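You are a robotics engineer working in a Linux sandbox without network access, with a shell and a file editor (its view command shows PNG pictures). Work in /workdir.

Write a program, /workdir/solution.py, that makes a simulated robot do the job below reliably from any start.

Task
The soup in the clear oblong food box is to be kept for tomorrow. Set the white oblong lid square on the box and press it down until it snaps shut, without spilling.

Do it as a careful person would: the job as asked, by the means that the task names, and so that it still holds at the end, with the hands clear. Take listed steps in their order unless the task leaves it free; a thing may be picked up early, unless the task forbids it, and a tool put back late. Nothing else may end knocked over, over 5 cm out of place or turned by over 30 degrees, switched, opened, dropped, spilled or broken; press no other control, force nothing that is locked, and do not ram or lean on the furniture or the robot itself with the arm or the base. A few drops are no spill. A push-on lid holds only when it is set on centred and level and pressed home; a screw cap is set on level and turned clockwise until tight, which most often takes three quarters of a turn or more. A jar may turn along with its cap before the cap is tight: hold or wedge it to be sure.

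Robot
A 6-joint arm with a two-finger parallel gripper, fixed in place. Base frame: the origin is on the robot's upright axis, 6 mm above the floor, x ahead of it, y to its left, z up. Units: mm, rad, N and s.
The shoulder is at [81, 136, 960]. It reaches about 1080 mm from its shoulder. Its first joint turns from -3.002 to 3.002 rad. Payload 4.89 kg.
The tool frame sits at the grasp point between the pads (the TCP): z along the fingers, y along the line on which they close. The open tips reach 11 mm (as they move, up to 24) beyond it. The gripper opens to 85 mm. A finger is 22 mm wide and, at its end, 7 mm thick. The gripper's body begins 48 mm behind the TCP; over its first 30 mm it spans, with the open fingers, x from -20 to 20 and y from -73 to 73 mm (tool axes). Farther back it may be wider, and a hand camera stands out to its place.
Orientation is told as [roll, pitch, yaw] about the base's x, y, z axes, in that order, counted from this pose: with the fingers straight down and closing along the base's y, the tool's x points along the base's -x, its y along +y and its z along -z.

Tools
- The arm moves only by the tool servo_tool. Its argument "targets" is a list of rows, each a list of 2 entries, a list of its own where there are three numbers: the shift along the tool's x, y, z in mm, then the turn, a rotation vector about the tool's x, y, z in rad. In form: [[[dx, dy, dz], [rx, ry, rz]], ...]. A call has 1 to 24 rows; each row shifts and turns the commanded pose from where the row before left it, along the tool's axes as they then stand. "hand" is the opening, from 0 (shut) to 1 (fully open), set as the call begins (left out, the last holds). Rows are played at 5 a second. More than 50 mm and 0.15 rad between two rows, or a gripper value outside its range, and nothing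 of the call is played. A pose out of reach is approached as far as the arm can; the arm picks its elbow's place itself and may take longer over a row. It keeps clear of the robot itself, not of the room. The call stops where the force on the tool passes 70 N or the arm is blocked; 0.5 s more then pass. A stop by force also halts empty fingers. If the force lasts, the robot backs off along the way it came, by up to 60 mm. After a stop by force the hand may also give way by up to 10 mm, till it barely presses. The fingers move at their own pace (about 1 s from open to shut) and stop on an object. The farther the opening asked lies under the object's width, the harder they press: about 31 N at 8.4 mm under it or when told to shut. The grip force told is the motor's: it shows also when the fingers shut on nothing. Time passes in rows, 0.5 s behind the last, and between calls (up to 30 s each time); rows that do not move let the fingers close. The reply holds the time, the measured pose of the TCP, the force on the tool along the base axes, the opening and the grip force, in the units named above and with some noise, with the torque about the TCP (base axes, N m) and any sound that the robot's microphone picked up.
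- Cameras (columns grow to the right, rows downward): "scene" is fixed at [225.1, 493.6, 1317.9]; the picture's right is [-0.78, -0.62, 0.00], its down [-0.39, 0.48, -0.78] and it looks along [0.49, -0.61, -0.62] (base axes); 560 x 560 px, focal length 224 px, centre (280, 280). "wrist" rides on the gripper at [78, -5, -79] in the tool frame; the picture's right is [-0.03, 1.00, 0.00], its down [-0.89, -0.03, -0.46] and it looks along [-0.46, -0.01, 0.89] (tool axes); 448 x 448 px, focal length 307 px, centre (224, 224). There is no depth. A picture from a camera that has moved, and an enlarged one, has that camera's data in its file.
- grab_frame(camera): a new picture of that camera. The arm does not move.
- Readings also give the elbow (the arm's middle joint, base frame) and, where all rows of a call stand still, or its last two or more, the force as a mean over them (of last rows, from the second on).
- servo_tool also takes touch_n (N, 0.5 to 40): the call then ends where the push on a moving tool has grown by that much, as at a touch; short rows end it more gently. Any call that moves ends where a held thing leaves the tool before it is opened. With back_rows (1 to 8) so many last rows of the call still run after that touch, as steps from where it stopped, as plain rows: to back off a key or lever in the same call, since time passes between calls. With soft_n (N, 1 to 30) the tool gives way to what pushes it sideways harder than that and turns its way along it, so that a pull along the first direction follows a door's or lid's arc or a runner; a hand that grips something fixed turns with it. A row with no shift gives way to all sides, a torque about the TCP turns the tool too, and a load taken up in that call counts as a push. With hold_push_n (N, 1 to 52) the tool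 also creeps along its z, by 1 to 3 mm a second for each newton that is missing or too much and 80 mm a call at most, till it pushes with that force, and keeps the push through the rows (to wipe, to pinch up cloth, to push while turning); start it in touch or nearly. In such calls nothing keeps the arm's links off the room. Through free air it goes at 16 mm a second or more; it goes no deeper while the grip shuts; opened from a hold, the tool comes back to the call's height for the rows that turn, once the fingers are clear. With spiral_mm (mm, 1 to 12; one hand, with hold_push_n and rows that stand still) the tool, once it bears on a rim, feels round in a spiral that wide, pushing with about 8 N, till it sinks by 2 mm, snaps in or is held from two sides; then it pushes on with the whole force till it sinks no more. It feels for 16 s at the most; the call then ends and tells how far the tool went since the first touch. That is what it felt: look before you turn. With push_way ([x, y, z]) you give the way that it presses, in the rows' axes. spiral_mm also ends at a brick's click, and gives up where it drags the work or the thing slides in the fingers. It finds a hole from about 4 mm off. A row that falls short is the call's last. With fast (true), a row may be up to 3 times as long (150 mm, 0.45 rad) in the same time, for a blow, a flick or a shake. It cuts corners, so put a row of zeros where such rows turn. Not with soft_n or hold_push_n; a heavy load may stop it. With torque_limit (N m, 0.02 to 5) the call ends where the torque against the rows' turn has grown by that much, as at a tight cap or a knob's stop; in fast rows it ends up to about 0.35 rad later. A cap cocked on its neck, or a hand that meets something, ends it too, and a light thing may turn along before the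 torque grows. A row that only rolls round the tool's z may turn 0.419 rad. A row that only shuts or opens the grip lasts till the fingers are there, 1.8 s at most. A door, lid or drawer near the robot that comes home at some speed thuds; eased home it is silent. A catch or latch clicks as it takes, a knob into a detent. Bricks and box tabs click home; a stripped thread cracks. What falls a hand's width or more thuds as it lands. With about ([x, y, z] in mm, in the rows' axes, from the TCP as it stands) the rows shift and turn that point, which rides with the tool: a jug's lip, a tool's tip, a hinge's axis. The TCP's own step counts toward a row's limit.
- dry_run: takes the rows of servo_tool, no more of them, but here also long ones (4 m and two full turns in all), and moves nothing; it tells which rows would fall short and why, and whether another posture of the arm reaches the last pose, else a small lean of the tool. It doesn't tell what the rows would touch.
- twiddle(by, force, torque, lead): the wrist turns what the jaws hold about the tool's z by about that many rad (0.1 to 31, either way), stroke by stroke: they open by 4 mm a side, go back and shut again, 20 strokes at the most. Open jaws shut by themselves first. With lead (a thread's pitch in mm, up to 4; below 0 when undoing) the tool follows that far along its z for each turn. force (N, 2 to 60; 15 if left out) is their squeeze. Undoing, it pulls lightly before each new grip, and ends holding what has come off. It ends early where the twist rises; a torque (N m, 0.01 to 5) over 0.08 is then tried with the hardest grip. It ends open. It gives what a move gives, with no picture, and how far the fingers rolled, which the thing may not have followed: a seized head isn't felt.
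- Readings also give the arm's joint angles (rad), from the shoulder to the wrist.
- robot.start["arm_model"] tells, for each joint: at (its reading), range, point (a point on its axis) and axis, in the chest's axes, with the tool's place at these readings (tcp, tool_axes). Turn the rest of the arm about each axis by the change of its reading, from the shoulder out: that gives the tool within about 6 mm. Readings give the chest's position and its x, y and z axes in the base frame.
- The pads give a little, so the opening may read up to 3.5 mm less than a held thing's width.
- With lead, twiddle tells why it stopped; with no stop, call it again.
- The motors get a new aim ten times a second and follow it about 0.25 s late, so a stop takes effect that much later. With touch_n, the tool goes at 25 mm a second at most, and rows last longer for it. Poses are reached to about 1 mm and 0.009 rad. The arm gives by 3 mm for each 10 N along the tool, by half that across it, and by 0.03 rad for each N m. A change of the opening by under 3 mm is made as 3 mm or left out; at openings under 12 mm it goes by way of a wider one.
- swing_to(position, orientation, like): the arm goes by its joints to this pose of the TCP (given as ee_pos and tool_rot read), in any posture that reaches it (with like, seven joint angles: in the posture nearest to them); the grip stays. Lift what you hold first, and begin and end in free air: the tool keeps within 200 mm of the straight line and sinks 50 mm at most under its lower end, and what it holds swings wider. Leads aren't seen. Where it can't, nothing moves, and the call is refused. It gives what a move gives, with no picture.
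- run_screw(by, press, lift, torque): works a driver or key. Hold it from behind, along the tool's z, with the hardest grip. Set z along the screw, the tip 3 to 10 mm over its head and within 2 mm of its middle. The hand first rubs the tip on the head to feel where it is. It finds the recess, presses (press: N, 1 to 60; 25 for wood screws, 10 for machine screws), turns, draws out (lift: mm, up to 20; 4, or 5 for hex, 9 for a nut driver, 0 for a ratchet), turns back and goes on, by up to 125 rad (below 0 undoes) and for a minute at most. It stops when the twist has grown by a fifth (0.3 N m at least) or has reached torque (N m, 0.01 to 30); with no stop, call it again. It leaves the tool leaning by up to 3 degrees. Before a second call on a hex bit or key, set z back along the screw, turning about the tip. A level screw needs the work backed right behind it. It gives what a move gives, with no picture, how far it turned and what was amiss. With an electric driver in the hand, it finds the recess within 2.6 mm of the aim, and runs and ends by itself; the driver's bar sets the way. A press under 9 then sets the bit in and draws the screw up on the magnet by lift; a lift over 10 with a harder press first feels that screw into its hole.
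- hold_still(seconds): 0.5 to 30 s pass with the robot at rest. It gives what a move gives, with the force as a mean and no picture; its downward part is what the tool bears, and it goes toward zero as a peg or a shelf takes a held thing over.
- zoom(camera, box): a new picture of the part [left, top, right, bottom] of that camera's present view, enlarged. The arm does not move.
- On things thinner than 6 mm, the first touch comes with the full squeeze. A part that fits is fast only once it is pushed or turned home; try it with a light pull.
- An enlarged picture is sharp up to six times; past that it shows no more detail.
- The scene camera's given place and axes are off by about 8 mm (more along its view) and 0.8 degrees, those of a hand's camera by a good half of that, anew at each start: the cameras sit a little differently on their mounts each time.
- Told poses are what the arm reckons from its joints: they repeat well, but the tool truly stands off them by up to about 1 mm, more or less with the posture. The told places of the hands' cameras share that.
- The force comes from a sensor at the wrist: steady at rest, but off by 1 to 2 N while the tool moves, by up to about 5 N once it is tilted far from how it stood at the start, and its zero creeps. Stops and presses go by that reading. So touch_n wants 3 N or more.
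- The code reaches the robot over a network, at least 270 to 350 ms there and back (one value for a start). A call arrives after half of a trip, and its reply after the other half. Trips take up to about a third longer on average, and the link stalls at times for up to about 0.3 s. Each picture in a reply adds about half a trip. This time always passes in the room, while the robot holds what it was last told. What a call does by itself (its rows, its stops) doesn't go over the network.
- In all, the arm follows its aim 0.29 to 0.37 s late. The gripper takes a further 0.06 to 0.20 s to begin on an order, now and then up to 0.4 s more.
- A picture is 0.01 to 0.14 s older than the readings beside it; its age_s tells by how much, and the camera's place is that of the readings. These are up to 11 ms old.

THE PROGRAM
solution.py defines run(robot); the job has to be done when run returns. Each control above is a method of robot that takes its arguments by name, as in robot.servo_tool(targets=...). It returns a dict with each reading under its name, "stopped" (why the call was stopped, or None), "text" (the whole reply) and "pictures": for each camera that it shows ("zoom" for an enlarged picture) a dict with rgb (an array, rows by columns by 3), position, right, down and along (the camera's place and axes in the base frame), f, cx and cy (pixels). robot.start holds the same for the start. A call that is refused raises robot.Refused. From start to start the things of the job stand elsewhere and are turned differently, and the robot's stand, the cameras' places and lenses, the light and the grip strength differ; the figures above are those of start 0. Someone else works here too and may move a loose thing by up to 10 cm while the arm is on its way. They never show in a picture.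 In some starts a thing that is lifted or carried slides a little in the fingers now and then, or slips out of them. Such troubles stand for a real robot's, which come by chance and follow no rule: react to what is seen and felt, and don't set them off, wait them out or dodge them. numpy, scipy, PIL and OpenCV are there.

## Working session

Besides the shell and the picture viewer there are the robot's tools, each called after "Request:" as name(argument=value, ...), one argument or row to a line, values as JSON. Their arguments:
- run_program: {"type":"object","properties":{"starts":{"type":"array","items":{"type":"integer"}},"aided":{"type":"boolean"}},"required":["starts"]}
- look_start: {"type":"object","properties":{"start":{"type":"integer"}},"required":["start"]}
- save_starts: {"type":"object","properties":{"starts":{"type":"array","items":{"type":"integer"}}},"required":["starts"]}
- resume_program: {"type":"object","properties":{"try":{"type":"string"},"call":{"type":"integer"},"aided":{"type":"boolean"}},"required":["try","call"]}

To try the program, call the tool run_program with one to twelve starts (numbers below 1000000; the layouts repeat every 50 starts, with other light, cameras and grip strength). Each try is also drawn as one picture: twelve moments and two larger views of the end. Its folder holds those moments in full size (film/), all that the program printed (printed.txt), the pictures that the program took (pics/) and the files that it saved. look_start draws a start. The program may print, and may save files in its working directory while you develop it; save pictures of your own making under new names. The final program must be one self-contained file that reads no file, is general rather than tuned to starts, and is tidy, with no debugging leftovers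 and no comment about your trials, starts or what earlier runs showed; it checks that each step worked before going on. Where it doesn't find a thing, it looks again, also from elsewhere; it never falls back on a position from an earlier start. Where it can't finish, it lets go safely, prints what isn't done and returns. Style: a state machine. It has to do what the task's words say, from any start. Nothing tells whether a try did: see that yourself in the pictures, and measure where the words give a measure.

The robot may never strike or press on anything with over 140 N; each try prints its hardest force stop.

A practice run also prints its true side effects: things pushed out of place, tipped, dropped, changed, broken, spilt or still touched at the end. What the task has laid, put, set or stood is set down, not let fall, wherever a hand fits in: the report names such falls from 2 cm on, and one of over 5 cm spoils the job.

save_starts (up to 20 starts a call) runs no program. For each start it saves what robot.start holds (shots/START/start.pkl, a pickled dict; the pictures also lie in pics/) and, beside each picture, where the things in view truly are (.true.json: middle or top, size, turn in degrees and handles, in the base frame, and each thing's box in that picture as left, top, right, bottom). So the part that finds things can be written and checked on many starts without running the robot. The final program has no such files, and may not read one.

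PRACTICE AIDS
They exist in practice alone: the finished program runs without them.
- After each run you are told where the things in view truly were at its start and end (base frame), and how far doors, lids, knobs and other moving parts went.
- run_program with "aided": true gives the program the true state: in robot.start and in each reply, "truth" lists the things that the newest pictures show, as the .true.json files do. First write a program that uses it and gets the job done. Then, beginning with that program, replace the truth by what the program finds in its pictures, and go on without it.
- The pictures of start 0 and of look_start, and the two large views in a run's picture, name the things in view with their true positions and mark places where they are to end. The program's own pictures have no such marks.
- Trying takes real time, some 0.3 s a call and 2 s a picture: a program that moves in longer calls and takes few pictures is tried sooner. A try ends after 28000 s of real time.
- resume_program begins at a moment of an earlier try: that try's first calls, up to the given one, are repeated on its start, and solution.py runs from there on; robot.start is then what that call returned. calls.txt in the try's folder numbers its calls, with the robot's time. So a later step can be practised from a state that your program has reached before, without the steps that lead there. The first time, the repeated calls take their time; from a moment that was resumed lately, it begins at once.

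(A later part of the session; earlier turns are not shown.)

```bash
cd /workdir && ls && cat build.sh && wc -l src/* && cat src/a_base.py
```

```text
build.sh
exp
fits.pkl
hdr.py
lg.sh
lib.py
mont.py
ov.py
ov2.py
ovf.py
pics
plt.py
runs
shots
sm.py
solution.py
src
src_old
start0
t1.py
t2.py
t3.py
t4.py
t5.py
t6.py
t7.py
t8.py
#!/bin/bash
cd /workdir; cat src/[a-e]_*.py > solution.py; [ "$1" = final ] || cat src/z_dev.py $1 >> solution.py; python3 -c "import ast;ast.parse(open('solution.py').read())"; python3 -m pyflakes solution.py 2>/dev/null; wc -l solution.py
  319 src/a_base.py
  126 src/b_fit.py
   88 src/c_survey.py
   77 src/d_plan.py
  330 src/e_job.py
   66 src/z_dev.py
 1006 total
"""Set the white lid on the soup box and press it until it snaps shut.

The lid is wider than the jaws, so it is pinched by its raised rim, one finger in
the recess of its top. It fits the box with about half a millimetre of play, so it is
led on as by hand: the end tab is laid against the box, then one long side is hooked
over the box's rim, and then the lid is levelled, lowered, let go and pressed.

Poses are 4x4 matrices in mm. The lid's frame lies in the middle of its skirt's lower
edge, x toward the tab on which it stands, z out of its top. The box's frame lies in
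the middle of its rim, x along its length, z up.
"""
import itertools
from collections import Counter, namedtuple

import cv2
import numpy as np
from scipy.ndimage import gaussian_filter1d, map_coordinates
from scipy.spatial.transform import Rotation

inv = np.linalg.inv
norm = np.linalg.norm

UP = np.array([0.0, 0.0, 1.0])
FINGERS_DOWN = np.diag([-1.0, 1.0, -1.0])
JAW_SPAN = 85.0
TIP = 24.0                  # fingertips beyond the TCP, jaws nearly shut
FINGER_HALF = 11.0
USUAL_TABLE = 760.0         # only to aim the first look; heights are then measured

LID_SHAPE = (85.1, 49.0, 29.8)      # half length, half width, corner radius
LID_HEIGHT = 16.7
LID_EDGE = 15.5             # height at which its top edge is rounded off
LID_FLOOR = 12.7            # floor of the recess above the skirt's lower edge
LID_RIM = 12.0              # width of the raised rim
TAB_HALF = 24.0
TAB_DROP = 9.3
BOX_SHAPE = (80.7, 44.8, 25.4)
BOX_HEIGHT = 60.5
BOX_FLANGE = 3.0            # height of the outer face of its rim
SOUP_DEPTH = 30.0


# ---------------------------------------------------------------- geometry

def turn(vector):
    return Rotation.from_rotvec(vector).as_matrix()


def frame(place=(0, 0, 0), rotation=(0, 0, 0)):
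    """A pose from a place and a rotation matrix or vector."""
    pose = np.eye(4)
    pose[:3, :3] = rotation if np.ndim(rotation) == 2 else turn(rotation)
    pose[:3, 3] = place
    return pose


HALF_TURN = frame(rotation=UP * np.pi)


def apply(pose, points):
    return np.asarray(points, float) @ pose[:3, :3].T + pose[:3, 3]


def raised(pose, height):
    return frame(UP * height) @ pose


def about(point, vector):
    """The motion that turns by a rotation vector about a point."""
    return frame(point, vector) @ frame(-np.asarray(point, float))


def difference(a, b):
    """Shift and rotation vector from pose a to pose b, in a's axes."""
    step = inv(a) @ b
    return np.r_[step[:3, 3], Rotation.from_matrix(step[:3, :3]).as_rotvec()]


def tilt_of(pose):
    return float(np.arccos(np.clip(pose[2, 2], -1, 1)))


def yaw_of(pose):
    return float(np.arctan2(pose[1, 0], pose[0, 0]))


def wrap(angle):
    return (angle + np.pi) % (2 * np.pi) - np.pi


def solve(misses, x, trust, scales):
    """Gauss-Newton steps on x, which is drawn toward zero; misses beyond a step's scale count less."""
    unit = np.eye(len(x))
    for scale in scales:
        miss = misses(x)
        slope = np.array([(misses(x + 1e-4 * row) - miss) / 1e-4 for row in unit])
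        weighted = slope * trust / (1 + (miss / scale) ** 2)
        x = x - np.linalg.solve(weighted @ slope.T + unit, weighted @ miss + x)
    return x


def outline(shape, spacing=3.0):
    """Points round a rounded rectangle and their outward normals."""
    a, b, r = shape
    points, normals = [], []
    for k, (sx, sy) in enumerate([(1, 1), (-1, 1), (-1, -1), (1, -1)]):
        corner = np.array([sx * (a - r), sy * (b - r), 0.0])
        for angle in (k + (np.arange(14) + 0.5) / 14) * np.pi / 2:
            normals.append([np.cos(angle), np.sin(angle), 0.0])
            points.append(corner + r * np.array(normals[-1]))
        normal = turn(UP * (k + 1) * np.pi / 2)[:, 0]
        length = 2 * ((b if k % 2 else a) - r)
        count = int(length / spacing)
        for along in (np.arange(count) + 0.5) / count * length:
            normals.append(normal)
            points.append(corner + r * normal + along * np.cross(UP, normal))
    return np.array(points), np.array(normals)


# ---------------------------------------------------------------- the arm

class Arm:
    """Absolute moves on top of servo_tool, and a model of what the arm reaches."""

    STILL = [[0.0, 0.0, 0.0], [0.0, 0.0, 0.0]]

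    def __init__(self, robot):
        self.robot = robot
        self.reply = robot.start
        self.aim = self.pose
        model = robot.start["arm_model"]
        point, axis = np.array(model["point"]), np.array(model["axis"])
        self.shoulder = point[0] + robot.start["chest position"]
        self.offset = (point[5] - point[0]) @ axis[1]
        self.length = sum(norm(np.cross(point[b] - point[a], axis[1])) for a, b in ((1, 3), (3, 4)))
        self.wrist = abs((point[6] - point[5]) @ axis[5])
        self.hand = abs((model["tcp"] - point[5]) @ axis[6])
        self.roll_limit = model["range"][6][1]

    @property
    def pose(self):
        rotation = Rotation.from_euler("xyz", self.reply["tool_rot"]).as_matrix()
        return frame(self.reply["ee_pos"], rotation @ FINGERS_DOWN)

    @property
    def gap(self):
        return self.reply["finger_gap"]

    def heard(self, sound):
        return any(line.startswith("heard") and sound in line for line in self.reply["text"].splitlines())

    def heading(self, pose):
        """The first joint's angle at a pose, and the wrist's place from the shoulder."""
        wrist = pose[:3, 3] - self.hand * pose[:3, 2] - self.shoulder
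        aside = np.arcsin(min(1.0, self.offset / norm(wrist[:2])))
        return np.arctan2(wrist[1], wrist[0]) - aside, wrist

    def _wrist_axes(self, pose):
        heading = self.heading(pose)[0]
        across = np.array([-np.sin(heading), np.cos(heading), 0.0])
        inward = np.cross(across, pose[:3, 2])
        return across, inward / norm(inward)

    def stretch(self, pose):
        """The distance that the upper arm and forearm span at a pose."""
        across, inward = self._wrist_axes(pose)
        return norm(self.heading(pose)[1] + self.wrist * inward - self.offset * across)

    def slack(self, pose):
        """How many mm the arm has left at a pose; below zero it is out of reach."""
        roll = np.arccos(np.clip(self._wrist_axes(pose)[1] @ pose[:3, 0], -1, 1))
        return self.length - self.stretch(pose) if roll < self.roll_limit - 0.15 else -1000.0

    def bearing(self, point):
        return np.arctan2(point[1] - self.shoulder[1], point[0] - self.shoulder[0])

    def within_reach(self, pose, margin=8, pivot=(0, 0, TIP)):
        """A pose leaned back, about a point in the tool's frame, as far as reach requires."""
        point = apply(pose, pivot)
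        axis = turn(UP * self.bearing(point))[:, 1]
        for angle in np.arange(0, 1.0, 0.01):
            leaned = about(point, -angle * axis) @ pose
            if self.stretch(leaned) < self.length - margin:
                break
        return leaned

    def pointing_at(self, point, offset, yaw):
        """The tool, as upright as reach allows, with a point at that offset in its frame."""
        upright = frame(point, turn(UP * yaw) @ FINGERS_DOWN) @ frame(np.negative(offset))
        return self.within_reach(upright, 12, offset)

    def swing(self, a, b):
        """The yaw through which the wrist turns the tool from one pose to another."""
        return self._attitude(b)[2] - self._attitude(a)[2]

    def _attitude(self, pose):
        """Lean (x, y) and yaw of a pose; between two such yaws the wrist meets no stop."""
        axis = np.cross(UP, -pose[:3, 2])
        lean = axis / max(norm(axis), 1e-9) * np.arctan2(norm(axis), -pose[2, 2])
        heading = self.heading(pose)[0]
        yaw = yaw_of(turn(-lean) @ pose[:3, :3] @ FINGERS_DOWN)
        return np.array([lean[0], lean[1], heading + wrap(yaw - heading)])

    def _path(self, goals, step, swing):
        path = [self.aim]
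        for goal in goals:
            first = np.r_[path[-1][:3, 3], self._attitude(path[-1])]
            change = np.r_[goal[:3, 3], self._attitude(goal)] - first
            rows = int(np.ceil(max(norm(change[:3]) / step, (norm(change[3:5]) + abs(change[5])) / swing, 0.5)))
            for k in range(1, rows + 1):
                x = first + change * k / rows
                path.append(frame(x[:3], turn([x[3], x[4], 0]) @ turn(UP * x[5]) @ FINGERS_DOWN))
        return path

    def move(self, *goals, step=45.0, swing=0.14, settle=1, **options):
        """Go through the poses; False if the robot stopped on the way."""
        path = self._path(goals, step, swing)
        path += [path[-1]] * settle
        for first in range(0, len(path) - 1, 24):
            part = path[first:first + 25]
            rows = [difference(a, b).round(5).reshape(2, 3).tolist() for a, b in zip(part, part[1:])]
            self.reply = self.robot.servo_tool(targets=rows, **options)
            error = difference(part[-1], self.pose)
            if self.reply["stopped"] or norm(error[:3]) > 3 or norm(error[3:]) > 0.03:
                self.aim = self.pose
                if self.reply["stopped"]:
                    return False
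            else:
                self.aim = part[-1] @ frame(0.2 * error[:3], 0.2 * error[3:])
        return True

    def feel(self, goal, step=1.5, force=3.0):
        """Creep toward a pose; True if something was touched before it."""
        return not self.move(goal, step=step, touch_n=force)

    def set_gap(self, gap):
        self.reply = self.robot.servo_tool(targets=[self.STILL] * 2, hand=gap / JAW_SPAN)

    def bear_down(self, depth):
        """Lower the aim against something firm; returns the upward force on the tool."""
        row = [(-depth / 2 * self.aim[2, :3]).tolist(), [0.0, 0.0, 0.0]]
        self.reply = self.robot.servo_tool(targets=[row] * 2 + [self.STILL] * 3)
        self.aim = self.pose if self.reply["stopped"] else raised(self.aim, -depth)
        return self.reply["contact_force"][2]


# ---------------------------------------------------------------- finding things

class View:
    """A picture with its camera's data; mount corrects the camera's told pose."""

    def __init__(self, picture, tool=None, gap=None, mount=np.eye(4)):
        self.rgb = np.asarray(picture["rgb"], np.float32)
        axes = np.column_stack([picture["right"], picture["down"], picture["along"]])
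        self.told = frame(picture["position"], Rotation.from_matrix(axes).as_matrix())
        self.camera = self.told @ mount
        self.focal = picture["f"]
        self.centre = np.array([picture["cx"], picture["cy"]]) - 0.5
        self.tool, self.gap = tool, gap

    def project(self, points):
        """Pixels of points in the base frame."""
        local = (points - self.camera[:3, 3]) @ self.camera[:3, :3]
        return self.centre + self.focal * local[..., :2] / np.maximum(local[..., 2:], 1.0)


def whiteness(rgb):
    return rgb.min(axis=-1)


def redness(rgb):
    return (rgb[..., 0] - rgb[..., 1:].max(axis=-1)) * 255 / (rgb[..., 0] + 60)


def find_patches(view, measure, levels, size, height):
    """Evenly coloured oblongs of about a size on a level plane, as (misfit, pose), best first."""
    cell = 2.5
    xs, ys = np.arange(450, 1300, cell), np.arange(-800, 900, cell)
    grid = np.stack([*np.meshgrid(xs, ys), np.full((len(ys), len(xs)), height)], axis=-1)
    pixels = view.project(grid).astype(np.float32)
    plan = cv2.remap(measure(cv2.GaussianBlur(view.rgb, (0, 0), 0.7)), pixels, None, cv2.INTER_LINEAR)
    disc = cv2.getStructuringElement(cv2.MORPH_ELLIPSE, (11, 11))
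    found = []
    for level in levels:
        mask = cv2.morphologyEx((plan > level).astype(np.uint8), cv2.MORPH_CLOSE, np.ones((3, 3)))
        mask = cv2.morphologyEx(mask, cv2.MORPH_OPEN, disc)
        for contour in cv2.findContours(mask, cv2.RETR_EXTERNAL, cv2.CHAIN_APPROX_SIMPLE)[0]:
            (x, y), sides, angle = cv2.minAreaRect(contour)
            ratio = np.log(np.maximum(np.sort(sides)[::-1], 1) * cell / size)
            if np.abs(ratio).max() > 0.6:
                continue
            inside = cv2.drawContours(np.zeros_like(mask), [contour], 0, 1, -1)
            ring = cv2.dilate(inside, disc, iterations=2) - cv2.dilate(inside, disc)
            core = plan[cv2.erode(inside, np.ones((5, 5))) > 0]
            contrast = max(np.median(core) - np.median(plan[ring > 0]), 1.0)
            fill = cv2.contourArea(contour) / np.prod(sides)
            misfit = norm(ratio) + 2 * max(0.0, 0.88 - fill) + (core.std() + 10) / contrast
            yaw = np.radians(angle + (90 if sides[0] < sides[1] else 0))
            place = [xs[0] + x * cell, ys[0] + y * cell, height]
            found.append((misfit + max(0.0, norm(place[:2]) - 1100) / 200, frame(place, UP * yaw)))
    best = []
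    for misfit, pose in sorted(found, key=lambda entry: entry[0]):
        if misfit < 1 and all(norm(pose[:2, 3] - other[:2, 3]) > 50 for other in best):
            best.append(pose)
    return best[:3]


def spot_lid(view, table):
    """Likely poses of the lid, on the table or up on the box."""
    return [raised(pose, -10) for height in (15, 60)
            for pose in find_patches(view, whiteness, range(90, 250, 15), (175, 105), table + height)]


def spot_box(view, table):
    """Likely poses of the box, told by the soup in it."""
    patches = find_patches(view, redness, range(45, 180, 15), (140, 75), table + SOUP_DEPTH)
    return [raised(pose, BOX_HEIGHT - SOUP_DEPTH) for pose in patches]
```

```bash
cd /workdir && cat src/b_fit.py src/c_survey.py
```

```text
LID_OUTLINE = outline(LID_SHAPE)
BOX_OUTLINE = outline(BOX_SHAPE)


def lid_contour(eye):
    """Points and normals of the lid's top edge, where its shaded wall does not show beyond it."""
    points, normals = LID_OUTLINE
    keep = np.sum((eye - points) * normals, axis=1) < 0.04 * eye[2]
    return points[keep] + UP * LID_EDGE, normals[keep]


def box_contour(eye):
    """Points and normals of the outer edge of the box's rim."""
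    points, normals = BOX_OUTLINE
    wall_seen = np.sum((eye - points) * normals, axis=1) > 0
    return points - np.outer(wall_seen, UP * BOX_FLANGE), normals


def clear_pixels(view):
    """Mask of the pixels that the gripper does not cover."""
    mask = np.zeros(view.rgb.shape[:2], np.uint8)
    mask[4:-4, 4:-4] = 1
    if view.tool is not None:
        half = view.gap / 2
        tip = TIP - 13 * (view.gap / JAW_SPAN) ** 2
        pad = [(tip + 1, 12, half - 1.5, half + 9), (-14, 12, half - 1.5, half + 15)]
        link = [(-14, 15, half - 1, half + 18), (-40, 21, half - 1, half + 16), (-75, 21, 4, 20)]
        knuckle = [(-20, 15, half + 16, half + 32), (-42, 15, half + 16, half + 52), (-80, 15, 45, 75)]
        for side, sections in itertools.product((-1, 1), (pad, link, knuckle)):
            corners = [(sx * x, side * y, z) for z, x, *ys in sections for sx in (-1, 1) for y in ys]
            pixels = view.project(apply(view.tool, corners)).astype(np.int32)
            cv2.fillConvexPoly(mask, cv2.convexHull(pixels), 0)
    return mask


def sample(image, pixels, order=1):
    return map_coordinates(image, [pixels[..., 1], pixels[..., 0]], order=order, mode="nearest")


class Tracer:
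    """Fits a contour that is brighter inside than outside to one view."""

    def __init__(self, view, kind):
        self.view, self.contour, self.least_step = view, kind.contour, kind.least_step
        self.clear = clear_pixels(view)
        grey = whiteness(cv2.GaussianBlur(view.rgb, (0, 0), 0.8))
        sharp = cv2.GaussianBlur(grey, (0, 0), 0.7) - cv2.GaussianBlur(grey, (0, 0), 4.0)
        self.slope = np.gradient(sharp)[::-1]

    def trace(self, pose):
        """The contour's points, their pixels and outward directions in the picture."""
        points, normals = self.contour(apply(inv(pose), self.view.camera[:3, 3]))
        pixels = self.view.project(apply(pose, points))
        along = self.view.project(apply(pose, points + np.cross(UP, normals))) - pixels
        outward = along[:, ::-1] * [1, -1] / np.maximum(norm(along, axis=1, keepdims=True), 1e-9)
        beyond = self.view.project(apply(pose, points + normals)) - pixels
        outward *= np.sign(np.sum(outward * beyond, axis=1, keepdims=True))
        seen = sample(self.clear, pixels, 0) > 0
        return points[seen], pixels[seen], outward[seen]

    def fall(self, pixels, outward):
        """How sharply the brightness falls outward at these pixels."""
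        return -sum(sample(self.slope[k], pixels) * outward[..., k] for k in (0, 1))

    def edges(self, pose, span):
        """Contour points with the edge that lies within span pixels of each; and how many were tried."""
        points, pixels, outward = self.trace(pose)
        steps = np.arange(-span, span + 0.1, 0.5)
        line = pixels[:, None] + steps[:, None] * outward[:, None]
        along = outward[:, None, ::-1] * [1, -1]
        fall = np.mean([self.fall(line + k * along, outward[:, None]) for k in (-1.5, 0, 1.5)], axis=0)
        fall = gaussian_filter1d(fall, 1.0, axis=1, mode="nearest")
        rows, best = np.arange(len(fall)), fall[:, 1:-1].argmax(axis=1) + 1
        before, peak, after = (fall[rows, best + k] for k in (-1, 0, 1))
        found = (peak > self.least_step) & (peak > before) & (peak > after)
        offset = steps[best] + 0.25 * (after - before) / np.maximum(2 * peak - before - after, 1e-6)
        return points[found], (pixels + offset[:, None] * outward)[found], outward[found], len(points)

    def fit(self, guess, spread, spans, pivot=(0, 0, 0)):
        """The best pose within about spread of a guess, and the share of the contour that bears it out."""
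        x = np.zeros(6)

        def pose_of(x):
            shift, rotation = np.split(x * spread, 2)
            return guess @ frame(shift) @ about(pivot, rotation)

        def misses(x):
            return np.sum((self.view.project(apply(pose_of(x), points)) - pixels) * outward, axis=1)

        for span in spans:
            points, pixels, outward, tried = self.edges(pose_of(x), span)
            if len(points) < 12:
                return guess, 0.0
            x = solve(misses, x, 4.0, np.divide(span, (2, 3, 5, 5)))
        return pose_of(x), np.sum(np.abs(misses(x)) < 1.2) / max(tried, 30)


def fit_box(tracer, guess):
    """The box's pose in a view, from a guess that lies over the soup's middle."""
    view = tracer.view
    eye = view.camera[:3, 3]
    soup = guess[:3, 3] - UP * (BOX_HEIGHT - 30)
    shifts = np.stack(np.meshgrid(*[np.arange(-6, 6.1, 1.5)] * 2), axis=-1).reshape(-1, 1, 2)
    trials = []
    for far, high, yaw in itertools.product(np.arange(0.88, 1.13, 0.02), (16, 24, 32, 40), (-0.03, 0, 0.03)):
        pose = frame(eye + far * (soup - eye) + UP * high, UP * (yaw_of(guess) + yaw))
        _, pixels, outward = tracer.trace(pose)
        scores = np.clip(tracer.fall(pixels + shifts, outward), -1, 3).sum(axis=1)
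        shift = shifts[scores.argmax(), 0] * apply(inv(view.camera), pose[:3, 3])[2] / view.focal
        trials.append((scores.max(), frame(view.camera[:3, :2] @ shift) @ pose))
    trials.sort(key=lambda trial: -trial[0])
    fits = [tracer.fit(pose, [10, 10, 10, 0.01, 0.01, 0.1], (4, 3, 2.5)) for _, pose in trials[:5]]
    return max(fits, key=lambda fit: fit[1])


def fit_lid(tracer, guess):
    """The lid's pose in a view, from a guess of it that may lack the tilt."""
    best = guess, 0.0
    for lean in [(0, 0), (0.5, 0), (-0.5, 0), (0, 0.4), (0, -0.4), (0.4, 0.3), (-0.4, 0.3), (0.4, -0.3), (-0.4, -0.3)]:
        fit = tracer.fit(guess @ frame(rotation=[*lean, 0]), [20, 20, 20, 0.1, 0.1, 0.3], (24, 16, 8, 4, 3))
        best = max(best, fit, key=lambda fit: fit[1])
        if best[1] > 0.92:
            break
    return best


Kind = namedtuple("Kind", "name spot fit contour least_step freedom")
BOX = Kind("box", spot_box, fit_box, box_contour, 0.8, np.array([50, 50, 50, 0, 0, 0.5]))
LID = Kind("lid", spot_lid, fit_lid, lid_contour, 2.0, np.array([50, 50, 50, 0.5, 0.5, 0.5]))


def recognise(kind, view, table, expected=None):
    """The pose of a thing anywhere in a view, or None."""
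    tracer = Tracer(view, kind)
    guesses = kind.spot(view, table) + ([] if expected is None else [expected])
    best = None, 0.7
    for guess in guesses:
        best = max(best, kind.fit(tracer, guess), key=lambda fit: fit[1])
        if best[1] > 0.92:
            break
    return best[0]


def follow(kind, view, expected):
    """The pose of a thing that lies about where it is expected, or None."""
    spread = np.array([5, 5, 5, 0.02, 0.02, 0.05])
    pose, share = Tracer(view, kind).fit(expected, spread, (12, 6, 3) if kind is LID else (4, 3, 2.5))
    return pose if share > 0.7 else None


class Thing:
    """A thing at one resting place, with the edges seen and the heights felt there."""

    def __init__(self, kind, pose):
        self.kind = kind
        self.pose = pose if kind is LID else frame(pose[:3, 3], UP * yaw_of(pose))
        self.sightings = []
        self.floor_points = []

    def add(self, view, pose):
        if pose[:3, 0] @ self.pose[:3, 0] < 0:
            pose = pose @ HALF_TURN
        self.sightings.append((view, *Tracer(view, self.kind).edges(pose, 2.5)[:3]))

    def misses(self):
        """For each view, how far its edges lie from the contour, in pixels."""
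        return [np.sum((view.project(apply(self.pose, points)) - pixels) * outward, axis=1)
                for view, points, pixels, outward in self.sightings]

    def stood_still(self):
        return all(np.mean(np.abs(miss) < 1.5) > 0.7 for miss in self.misses())


class Survey:
    """Adjusts the things' poses and the hand camera's mount together."""

    MOUNT_SPREAD = np.array([4, 4, 7, 0.008, 0.008, 0.008])
    EDGE_TRUST = 0.16
    TOUCH_TRUST = 25.0

    def __init__(self):
        self.things = []
        self.mount = np.eye(4)

    def adjust(self):
        guesses = [thing.pose for thing in self.things]
        touches = [(thing, point) for thing in self.things for point in thing.floor_points]

        def misses(x):
            self.mount = frame(*np.split(x[:6] * self.MOUNT_SPREAD, 2))
            seen = []
            for thing, guess, change in zip(self.things, guesses, x[6:].reshape(-1, 6)):
                thing.pose = guess @ frame(*np.split(change * thing.kind.freedom, 2))
                for view, *_ in thing.sightings:
                    view.camera = view.told @ self.mount
                seen += thing.misses()
            felt = [apply(inv(thing.pose), point)[2] - LID_FLOOR for thing, point in touches]
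            return np.concatenate([felt] + seen)

        x = np.r_[difference(np.eye(4), self.mount) / self.MOUNT_SPREAD, np.zeros(6 * len(guesses))]
        trust = np.where(np.arange(len(misses(x))) < len(touches), self.TOUCH_TRUST, self.EDGE_TRUST)
        misses(solve(misses, x, trust, (30, 10, 3, 1.5, 0.8, 0.8)))

    def take_in(self, thing):
        """Add a thing, unless its views disagree because it was moved meanwhile."""
        self.things = self.things[:3] + self.things[3:][-2:] + [thing]
        self.adjust()
        if thing.stood_still():
            return True
        self.things.pop()
        self.adjust()
        return False
```

```bash
cd /workdir && cat src/d_plan.py src/e_job.py src/z_dev.py
```

```text
# ---------------------------------------------------------------- planning

PINCH_GAP = 24.0
CARRY_HEIGHT = 22.0         # of the lid's skirt over the box's rim
SEATED_HEIGHT = -8.3
SKIRT_INSIDE = 45.5

# Steps that lead the lid on: the pinched side's shift toward the tab, outward and up, the lift of
# the other side (rad), the mm for each row, and whether a touch on the way means a miss.
LEAD_IN = [((5.0, 0.0, CARRY_HEIGHT), 0.0, 10.0, True),
           ((5.0, 0.0, 3.5), 0.0, 3.0, True),
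           ((-3.0, 0.0, 3.5), 0.0, 2.0, False),
           ((-2.5, 5.0, 2.0), 0.18, 2.0, False),
           ((-2.5, 5.0, -3.5), 0.18, 2.0, True),
           ((-2.5, -3.2, -3.5), 0.18, 2.0, False),
           ((-2.5, -3.5, -4.0), 0.09, 2.0, False),
           ((-2.5, -3.5, -4.0), 0.0, 2.0, False)]

# Outer points of the nearly shut fingers, their links, the hand's body, its cameras and the wrist.
HAND_POINTS = np.array([(sx * x, sy * y, z)
                        for x, y, z in [(11, 19, 24), (12, 22, 5), (19, 36, -15), (21, 48, -30), (21, 60, -45),
                                        (40, 60, -75), (100, 25, -60), (100, 25, -105), (55, 55, -200)]
                        for sx in (-1, 0, 1) for sy in (-1, 0, 1)], float)


def lead_in(seat, side):
    """The lid's poses on its way onto a seat, when it is pinched on that side."""
    hinge = [0, side * SKIRT_INSIDE, 0]
    return [seat @ frame([x, side * y, z]) @ about(hinge, [-side * lift, 0, 0]) for (x, y, z), lift, *_ in LEAD_IN]


def rim_grip(side, along, pitch, roll, facing):
    """The tool's pose in the lid's frame for a pinch on a long side of the raised rim."""
    depth = FINGER_HALF * abs(np.sin(pitch)) - LID_RIM / 2 * np.sin(roll) - 0.5
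    tip = [along, side * (LID_SHAPE[1] - LID_RIM / 2), LID_FLOOR + depth]
    rotation = turn([-side * roll, 0, 0]) @ turn([0, pitch, 0]) @ turn(UP * facing) @ FINGERS_DOWN
    return frame(tip, rotation) @ frame([0, 0, -TIP])


def grip_choices():
    """Pinches as (cost, side, grip), the upright ones in the middle of a side first."""
    shapes = itertools.product((0, 14, -14, 28, -28, 42, -42),
                               (0, 0.06, -0.06, 0.12, -0.12, 0.18, -0.18, 0.25, -0.25, 0.35, -0.35, 0.5, -0.5),
                               (0, 0.04, 0.08, 0.12, 0.16, 0.2, 0.25, 0.3))
    for cost, shape in sorted((abs(a) / 42 + (p / 0.12) ** 2 + r / 0.05, (a, p, r)) for a, p, r in shapes):
        for side, facing in itertools.product((1, -1), (0, np.pi)):
            yield cost, side, rim_grip(side, *shape, facing)


def hand_is_clear(tool, box):
    """Whether the hand keeps off the box and the table."""
    points = apply(inv(box) @ tool, HAND_POINTS)
    over_box = (np.abs(points[:, :2]) < np.add(BOX_SHAPE[:2], 4)).all(axis=1)
    return bool(np.all(points[:, 2] > np.where(over_box, 1.0, 2.0 - BOX_HEIGHT)))


Plan = namedtuple("Plan", "side grip goal")


def plan_grip(arm, lid, box, goals, onto_box):
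    """The easiest pinch with which the arm takes the lid and brings it to one of the goals."""
    best, best_cost = None, np.inf
    for cost, side, grip in grip_choices():
        if cost >= best_cost:
            break
        pick = lid @ grip
        if arm.slack(raised(pick, 35)) < 3 or not hand_is_clear(pick, box):
            continue
        for goal in goals:
            way = lead_in(goal, side) if onto_box else [goal]
            slack = min(arm.slack(pose @ grip) for pose in way + [lid])
            total = cost + 0.3 * abs(arm.swing(pick, goal @ grip)) + 0.02 * max(0.0, 25 - slack)
            if slack > 3 and total < best_cost and hand_is_clear(goal @ grip, box):
                best, best_cost = Plan(side, grip, goal), total
    return best


# ---------------------------------------------------------------- the job

# Looks at a thing: the tool's yaw from the arm's bearing, and the thing's place in the tool's frame.
FIRST_LOOK = (0.0, (20, 0, 200))
LOOKS = {"box": [(-1.9, (25, 40, 125)), (0.0, (15, -45, 110)), (1.9, (25, 40, 125))],
         "lid": [(1.9, (35, 30, 135)), (0.0, (35, -30, 130)), (-1.9, (35, 30, 135))]}
LYING_TILT = 0.059          # the lid on a table stands on its tab
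LYING_HEIGHT = 5.1
PRESS_LIMIT = 56.0
MOST_VISITS = 14


class Setback(Exception):
    """A move was stopped, or the lid is no longer in the fingers."""


class Stuck(Exception):
    """The job cannot be carried on."""


class Job:
    """A state machine: each state is a method that returns the next one, or None at the end."""

    def __init__(self, robot):
        self.robot = robot
        self.arm = Arm(robot)
        self.home = self.arm.pose
        self.survey = Survey()
        self.table = USUAL_TABLE
        self.box = self.lid = None
        self.box_is_sure = self.lid_is_sure = False
        self.box_in_scene = None
        self.scene_alarms = 0
        self.last_seen = {}
        self.lid_place = None
        self.plan = None

    def run(self):
        state, visits = self.measure_box, Counter()
        try:
            while state:
                visits[state] += 1
                if visits[state] > MOST_VISITS:
                    raise Stuck(f"the step '{state.__name__}' keeps failing")
                try:
                    state = state()
                except Setback:
                    state = self.recover
        except (Stuck, self.robot.Refused) as reason:
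            self.give_up(reason)

    # ---- states

    def measure_box(self):
        thing = self.find(BOX)
        self.box_in_scene = recognise(BOX, self.zoom_on(thing.pose), self.table)
        if not self.look_round(thing):
            return self.measure_box
        self.box, self.box_is_sure = thing, True
        if self.lid_place is None:
            self.table = thing.pose[2, 3] - BOX_HEIGHT
        return self.grasp if self.lid_is_sure else self.measure_lid

    def measure_lid(self):
        thing = self.find(LID)
        if not self.look_round(thing):
            return self.measure_lid
        self.lid = thing
        if self.lid_is_seated():
            return self.press
        if self.lid_is_lying():
            return self.feel_lid
        self.lid_is_sure = True
        return self.grasp

    def feel_lid(self):
        """Touch the lid's floor, which fixes all heights."""
        doubt = 30 if self.lid_place is None else 12
        self.lid.floor_points.append(self.touch(apply(self.lid.pose, UP * LID_FLOOR), doubt))
        self.go(raised(self.arm.aim, 35))
        self.survey.adjust()
        self.lid_place = self.lid_pose()
        self.table = self.lid_place[2, 3] - LYING_HEIGHT
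        self.lid_is_sure = True
        return self.grasp

    def grasp(self):
        lid, onto_box = self.lid_pose(), self.lid_is_lying()
        if onto_box and not self.box_unmoved():
            return self.measure_box
        goal = self.seat() if onto_box else self.lid_place
        self.plan = plan_grip(self.arm, lid, self.seat(), [goal, about(goal[:3, 3], UP * np.pi) @ goal], onto_box)
        if self.plan is None:
            raise Stuck("no grip on the lid is within reach")
        pick = lid @ self.plan.grip
        self.lid_is_sure = False
        self.travel(frame(lid[:3, 2] * 30) @ pick, PINCH_GAP)
        seen = follow(LID, self.look(), lid)
        if seen is None or norm(difference(lid, seen)[:2]) > 3:
            return self.measure_lid
        if self.arm.feel(frame(lid[:3, 2] * 6) @ pick, step=4.0):
            raise Setback
        self.go(pick, step=2.0, settle=2)
        self.arm.set_gap(0)
        self.carry(raised(lid, 15), step=8.0)
        self.check_grip()
        self.carry(self.lifted(lid), step=20.0)
        return self.bring_over if onto_box else self.put_back

    def bring_over(self):
        self.carry_across(self.plan.goal)
        self.check_grip()
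        way = lead_in(self.plan.goal, self.plan.side)
        within_reach = self.arm.slack(way[-1] @ self.plan.grip) > 0
        return self.set_on if within_reach and self.box_unmoved() else self.put_back

    def set_on(self):
        """Lead the lid onto the box; let go only if it sinks over the rim."""
        self.box_is_sure = False
        seat = self.plan.goal
        for _ in range(2):
            way = lead_in(seat, self.plan.side)
            led = all(self.arm.move(pose @ self.plan.grip, step=step, swing=0.06, touch_n=3.0 if guarded else 10.0)
                      for pose, (_, _, step, guarded) in zip(way, LEAD_IN))
            rests = led and self.arm.feel(raised(self.arm.aim, -9))
            self.check_hold()
            if not rests:
                break
            if self.held_lid()[2, 3] < seat[2, 3] + SEATED_HEIGHT + 3.2:
                return self.let_go
            seat = raised(way[-1], seat[2, 3] - way[-1][2, 3])      # the box has slid along with the lid
            self.carry(self.lifted(self.held_lid()), step=6.0)
            self.check_grip()
        return self.put_back

    def put_back(self):
        """Lay the lid where it lay, to begin afresh."""
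        self.carry(self.lifted(self.held_lid()), step=10.0)
        places = [self.lid_place, about(self.lid_place[:3, 3], UP * np.pi) @ self.lid_place]
        place = max(places, key=lambda pose: min(self.arm.slack(pose @ self.plan.grip), 5.0)
                    + 100 * hand_is_clear(pose @ self.plan.grip, self.seat())
                    - abs(self.arm.swing(self.arm.aim, pose @ self.plan.grip)))
        self.carry_across(place)
        self.check_grip()
        self.carry(raised(place, 12), step=20.0)
        self.arm.feel(raised(self.arm.aim, -14), step=2.0)
        return self.let_go

    def let_go(self):
        self.last_seen["lid"] = self.held_lid()[:3, 3]
        self.arm.set_gap(PINCH_GAP)
        self.go(self.arm.within_reach(raised(self.arm.aim, 30)), step=10.0)
        self.plan = None
        return self.measure_lid

    def press(self):
        """Press the lid's middle harder and harder until it snaps."""
        self.touch(apply(self.lid.pose, UP * LID_FLOOR), 10)
        start = self.arm.aim
        snapped = self.arm.heard("snap")
        for _ in range(16):
            force = self.arm.bear_down(2.0)
            if snapped or force > PRESS_LIMIT or self.arm.reply["stopped"]:
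                break
            snapped = self.arm.heard("snap")
        snapped = snapped or self.arm.heard("snap")
        self.go(self.arm.within_reach(raised(start, 20)), step=10.0)
        return self.finish if snapped else self.measure_lid

    def finish(self):
        self.withdraw()
        print("The lid is on the box and has snapped shut.")

    def recover(self):
        """After a stop or a slip: free the hand, and trust no place any more."""
        self.box_is_sure = self.lid_is_sure = False
        if self.plan is None:
            self.go(self.arm.within_reach(raised(self.arm.aim, 30)), step=10.0)
            return self.measure_lid if self.box else self.measure_box
        return self.put_back if self.holding() else self.let_go

    def give_up(self, reason):
        print(f"Not done: the lid is not snapped shut on the box, because {reason}.")
        try:
            if self.holding():
                self.arm.feel(raised(self.arm.aim, self.table + TIP - self.arm.aim[2, 3]), step=3.0)
                self.arm.set_gap(PINCH_GAP)
            self.withdraw()
        except (Setback, self.robot.Refused):
            print("The hand could not be drawn back all the way.")

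    # ---- looking

    def look(self):
        picture = self.robot.grab_frame(camera="wrist")["pictures"]["wrist"]
        return View(picture, self.arm.pose, self.arm.gap, self.survey.mount)

    def look_at(self, point, yaw, offset):
        self.travel(self.arm.pointing_at(point, offset, self.arm.bearing(point) + yaw), JAW_SPAN)
        return self.look()

    def zoom_on(self, pose):
        scene = View(self.robot.start["pictures"]["scene"])
        left, top = np.clip(scene.project(pose[:3, 3] - UP * 15) - 45, 0, np.subtract(scene.rgb.shape[1::-1], 90))
        window = [int(left), int(top), int(left) + 90, int(top) + 90]
        return View(self.robot.zoom(camera="scene", box=window)["pictures"]["zoom"])

    def places_to_look(self, kind):
        """Where a thing was last, what looks like it from the scene camera, then the whole table."""
        height = self.table + (BOX_HEIGHT if kind is BOX else LID_HEIGHT)
        if kind.name in self.last_seen:
            yield np.r_[self.last_seen[kind.name][:2], height]
        scene = View(self.robot.grab_frame(camera="scene")["pictures"]["scene"])
        for pose in kind.spot(scene, self.table)[:3]:
            yield np.r_[pose[:2, 3], height]
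        for radius, bearing in itertools.product((860, 700), (0.0, 0.25, 0.5, 0.75, -0.25, -0.5, -0.75)):
            yield np.r_[self.arm.shoulder[:2] + radius * np.array([np.cos(bearing), np.sin(bearing)]), height]

    def find(self, kind):
        for point in self.places_to_look(kind):
            view = self.look_at(point, *FIRST_LOOK)
            pose = recognise(kind, view, self.table)
            if pose is not None:
                thing = Thing(kind, pose)
                thing.add(view, pose)
                self.last_seen[kind.name] = pose[:3, 3]
                return thing
        raise Stuck(f"the {kind.name} is nowhere to be seen")

    def look_round(self, thing):
        """Measure a thing from several sides; False if it did not stay put."""
        for yaw, offset in LOOKS[thing.kind.name]:
            view = self.look_at(thing.pose[:3, 3], yaw, offset)
            pose = recognise(thing.kind, view, self.table, thing.pose)
            if pose is not None:
                thing.add(view, pose)
        return len(thing.sightings) >= 3 and self.survey.take_in(thing)

    def box_unmoved(self):
        """Whether the box is still where it was measured, as far as the scene camera can tell."""
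        if self.box_is_sure and self.box_in_scene is not None and self.scene_alarms < 3:
            tracer = Tracer(self.zoom_on(self.box.pose), BOX)
            share = tracer.fit(self.box_in_scene, np.array([0.1, 0.1, 0, 0, 0, 0.001]), (3,))[1]
            if share < 0.25:
                self.scene_alarms += 1
                self.box_is_sure = False
        return self.box_is_sure

    def check_grip(self):
        """See how the lid sits in the fingers."""
        pinch = apply(self.plan.grip, [0, 0, TIP - 2])
        spread = np.array([0.4, 0.1, 0.1, 0.005, 0.003, 0.002])
        pose, share = Tracer(self.look(), LID).fit(self.held_lid(), spread, (20, 12, 6, 3), pinch)
        if share > 0.6:
            self.plan = self.plan._replace(grip=inv(pose) @ self.arm.pose)

    # ---- what is known

    def seat(self):
        return raised(self.box.pose, self.table + BOX_HEIGHT - self.box.pose[2, 3])

    def lid_pose(self):
        """The lid's pose with x toward its higher end, under which the tab stands."""
        return self.lid.pose if self.lid.pose[2, 0] > 0 else self.lid.pose @ HALF_TURN

    def lid_is_lying(self):
        lid = self.lid_pose()
        return norm(lid[2, :2] - [LYING_TILT, 0]) < 0.03 and lid[2, 3] < self.table + LYING_HEIGHT + 20

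    def lid_is_seated(self):
        lid = self.lid.pose
        return tilt_of(lid) < 0.03 and abs(lid[2, 3] - self.seat()[2, 3] - SEATED_HEIGHT) < 3

    def held_lid(self):
        return self.arm.pose @ inv(self.plan.grip)

    def holding(self):
        return self.plan is not None and self.arm.reply["gripper_force"] > 8 and abs(self.arm.gap - LID_RIM) < 3

    def check_hold(self):
        if not self.holding():
            raise Setback

    # ---- moving

    def go(self, *poses, **options):
        if not self.arm.move(*poses, **options):
            raise Setback

    def travel(self, goal, gap):
        """Bring the empty hand to a pose, passing over the box."""
        safe = self.table + BOX_HEIGHT + TIP + 35
        way = [self.arm.within_reach(raised(pose, safe - pose[2, 3]))
               for pose in (self.arm.aim, goal) if pose[2, 3] < safe]
        self.go(*way, goal, hand=gap / JAW_SPAN, settle=2)

    def withdraw(self):
        tool = self.arm.aim
        self.go(self.arm.within_reach(raised(tool, max(30.0, self.table + 220 - tool[2, 3]))), self.home)

    def touch(self, point, doubt):
        """Feel with shut fingers for a surface within doubt mm of a point; returns where it is."""
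        tool = self.arm.pointing_at(point + UP * doubt, (0, 0, TIP), self.arm.bearing(point))
        self.travel(tool, 0)
        if not self.arm.feel(raised(tool, -2 * doubt)):
            raise Setback
        corners = apply(self.arm.pose, [(x, y, TIP) for x in (-FINGER_HALF, FINGER_HALF) for y in (-7, 7)])
        return corners[corners[:, 2].argmin()]

    def lifted(self, lid):
        """A pose of the lid raised until all of it is clear of the box's rim."""
        lowest = apply(lid, LID_OUTLINE[0])[:, 2].min()
        return raised(lid, max(0.0, self.table + BOX_HEIGHT + CARRY_HEIGHT - lowest))

    def carry(self, *lid_poses, **options):
        self.go(*[self.arm.within_reach(pose @ self.plan.grip, 1) for pose in lid_poses], **options)
        self.check_hold()

    def carry_across(self, goal):
        """Carry the lid level to over a goal, turning it about its middle."""
        start, end = self.arm.aim @ inv(self.plan.grip), self.lifted(frame(goal[:3, 3], UP * yaw_of(goal)))
        swing = self.arm.swing(self.arm.aim, end @ self.plan.grip)
        shift = start[:3, 3] - end[:3, 3]
        count = int(max(norm(shift) / 30, abs(swing) / 0.12)) + 1
        self.carry(*[frame(shift * rest) @ end @ frame(rotation=UP * -swing * rest)
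                     for rest in np.linspace(1, 0, count + 1)[1:]], settle=2)


def run(robot):
    Job(robot).run()


# ---- development logging
import pickle, time, traceback
_LOG = []; _T = {}; _VIEWS = []
def log(*a):
    _LOG.append(' '.join(str(x) for x in a))
def _r(x, n=1): return '[' + ' '.join(f'{v:.{n}f}' for v in np.ravel(x)) + ']'
def _d(x): return _r(x[:3]) + _r(np.degrees(x[3:]))
class _Robot:
    def __init__(s, robot):
        s._r = robot; s.start = robot.start; s.Refused = robot.Refused; s.n = 0; s.t = 0
    def __getattr__(s, name):
        def call(**kw):
            r = getattr(s._r, name)(**kw); s.n += 1; s.t = r.get('t', s.t)
            for t in r.get('truth', []):
                if t['name'] in ('lid', 'food box'): _T[t['name']] = t
            h = [l for l in r['text'].splitlines() if l.startswith('heard')]
            if name == 'servo_tool':
                log(f'    #{s.n}', len(kw['targets']), {k: round(v, 2) for k, v in kw.items() if k != 'targets'}, _r(r['ee_pos']), _r(r['tool_rot'], 3), 'F', _r(r['contact_force']), 'gap', r['finger_gap'], r['gripper_force'])
            if r['stopped'] or h: log(f'  #{s.n} STOP', str(r['stopped'])[:70], h, _r(r.get('contact_force', [])))
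            if 'short' in r['text'] or 'reach' in r['text']: log('  TEXT', [l for l in r['text'].splitlines() if 'short' in l or 'reach' in l])
            return r
        return call
def _err(name, pose):
    t = _T.get(name)
    if not t: return _r(pose[:3, 3]) + f' yaw {np.degrees(yaw_of(pose)):.1f} slope {_r(pose[2,:2],3)}'
    c = apply(pose, [0, 0, 8.3 if name == 'lid' else -30.2])
    return f"{_r(t['centre'],0)} tilt {t['tilt']} err {_r(c - t['centre'])} {(np.degrees(yaw_of(pose)) - t['yaw'] + 90) % 180 - 90:.1f} slope {_r(pose[2,:2],3)}"
def _wrap(cls, name, after=None, before=None):
    f = getattr(cls, name)
    def g(self, *a, **k):
        b = before(self, *a) if before else None
        r = f(self, *a, **k)
        if after: after(self, r, b, *a)
        return r
    g.__name__ = name
    setattr(cls, name, g)
for _n in 'measure_box measure_lid feel_lid grasp bring_over set_on put_back let_go press finish recover give_up turn_over pull_nearer inspect'.split():
    if hasattr(Job, _n): _wrap(Job, _n, before=lambda s, *a, n=_n: log(f'{n} #{s.robot.n} t={s.robot.t}', *a))
_wrap(Survey, 'take_in', after=lambda s, r, b, th: log('  take_in', r, th.kind.name, _err('lid' if th.kind is LID else 'food box', th.pose), 'rms', _r([np.median(np.abs(m)) * 1.48 for m in th.misses()], 2), 'M', _d(difference(np.eye(4), s.mount))))
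_wrap(Job, 'feel_lid', after=lambda s, r, b: log('  felt lid', _err('lid', s.lid.pose), 'box', _err('food box', s.box.pose), 'dz', round(s.box.pose[2, 3] - s.seat()[2, 3], 1), 'M', _d(difference(np.eye(4), s.survey.mount))))
_wrap(Job, 'check_grip', before=lambda s: s.held_lid(), after=lambda s, r, b: log('  grip change', _d(difference(b, s.held_lid())), 'share', round(_S[0], 2), 'gap', s.arm.gap, s.arm.reply['gripper_force'], _err('lid', s.held_lid())))
_wrap(Job, 'set_on', after=lambda s, r, b: log('  set at', _d(difference(s.plan.goal, s.held_lid()))))
_wrap(Job, 'touch', after=lambda s, r, b, p, *a: log('  touch', round(r[2] - p[2], 2), 'over table', round(r[2] - s.table, 1), 'lean', round(np.pi - tilt_of(s.arm.pose), 2)))
_S = [0]
_wrap(Tracer, 'fit', after=lambda s, r, b, *a: _S.__setitem__(0, r[1]))
_wrap(Job, 'box_unmoved', after=lambda s, r, b: log('  box_unmoved', r, s.box_in_scene is not None, round(_S[0], 2)))
_pg = plan_grip
def plan_grip(arm, lid, *a):
    t = time.time(); p = _pg(arm, lid, *a)
    log('  plan', p and (p.side, _r(apply(p.grip, [0, 0, TIP])), _r(p.grip[:2, 2], 2), int(arm.slack(lid @ p.grip)), int(arm.slack(p.goal @ p.grip)), round(float(arm.swing(lid @ p.grip, p.goal @ p.grip)), 2)), f'{time.time() - t:.1f}s')
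    return p
_rc = recognise
def recognise(kind, *a):
    p = _rc(kind, *a)
    if p is None: log('  NOT recognised', kind.name)
    return p
def run(robot):
    job = Job(_Robot(robot))
    try:
        _DEV(job) if '_DEV' in globals() else job.run()
    except Exception:
        log(traceback.format_exc()); print('EXC')
    log('end', job.robot.n, job.robot.t)
    open('log.txt', 'w').write('\n'.join(_LOG) + '\n')
```

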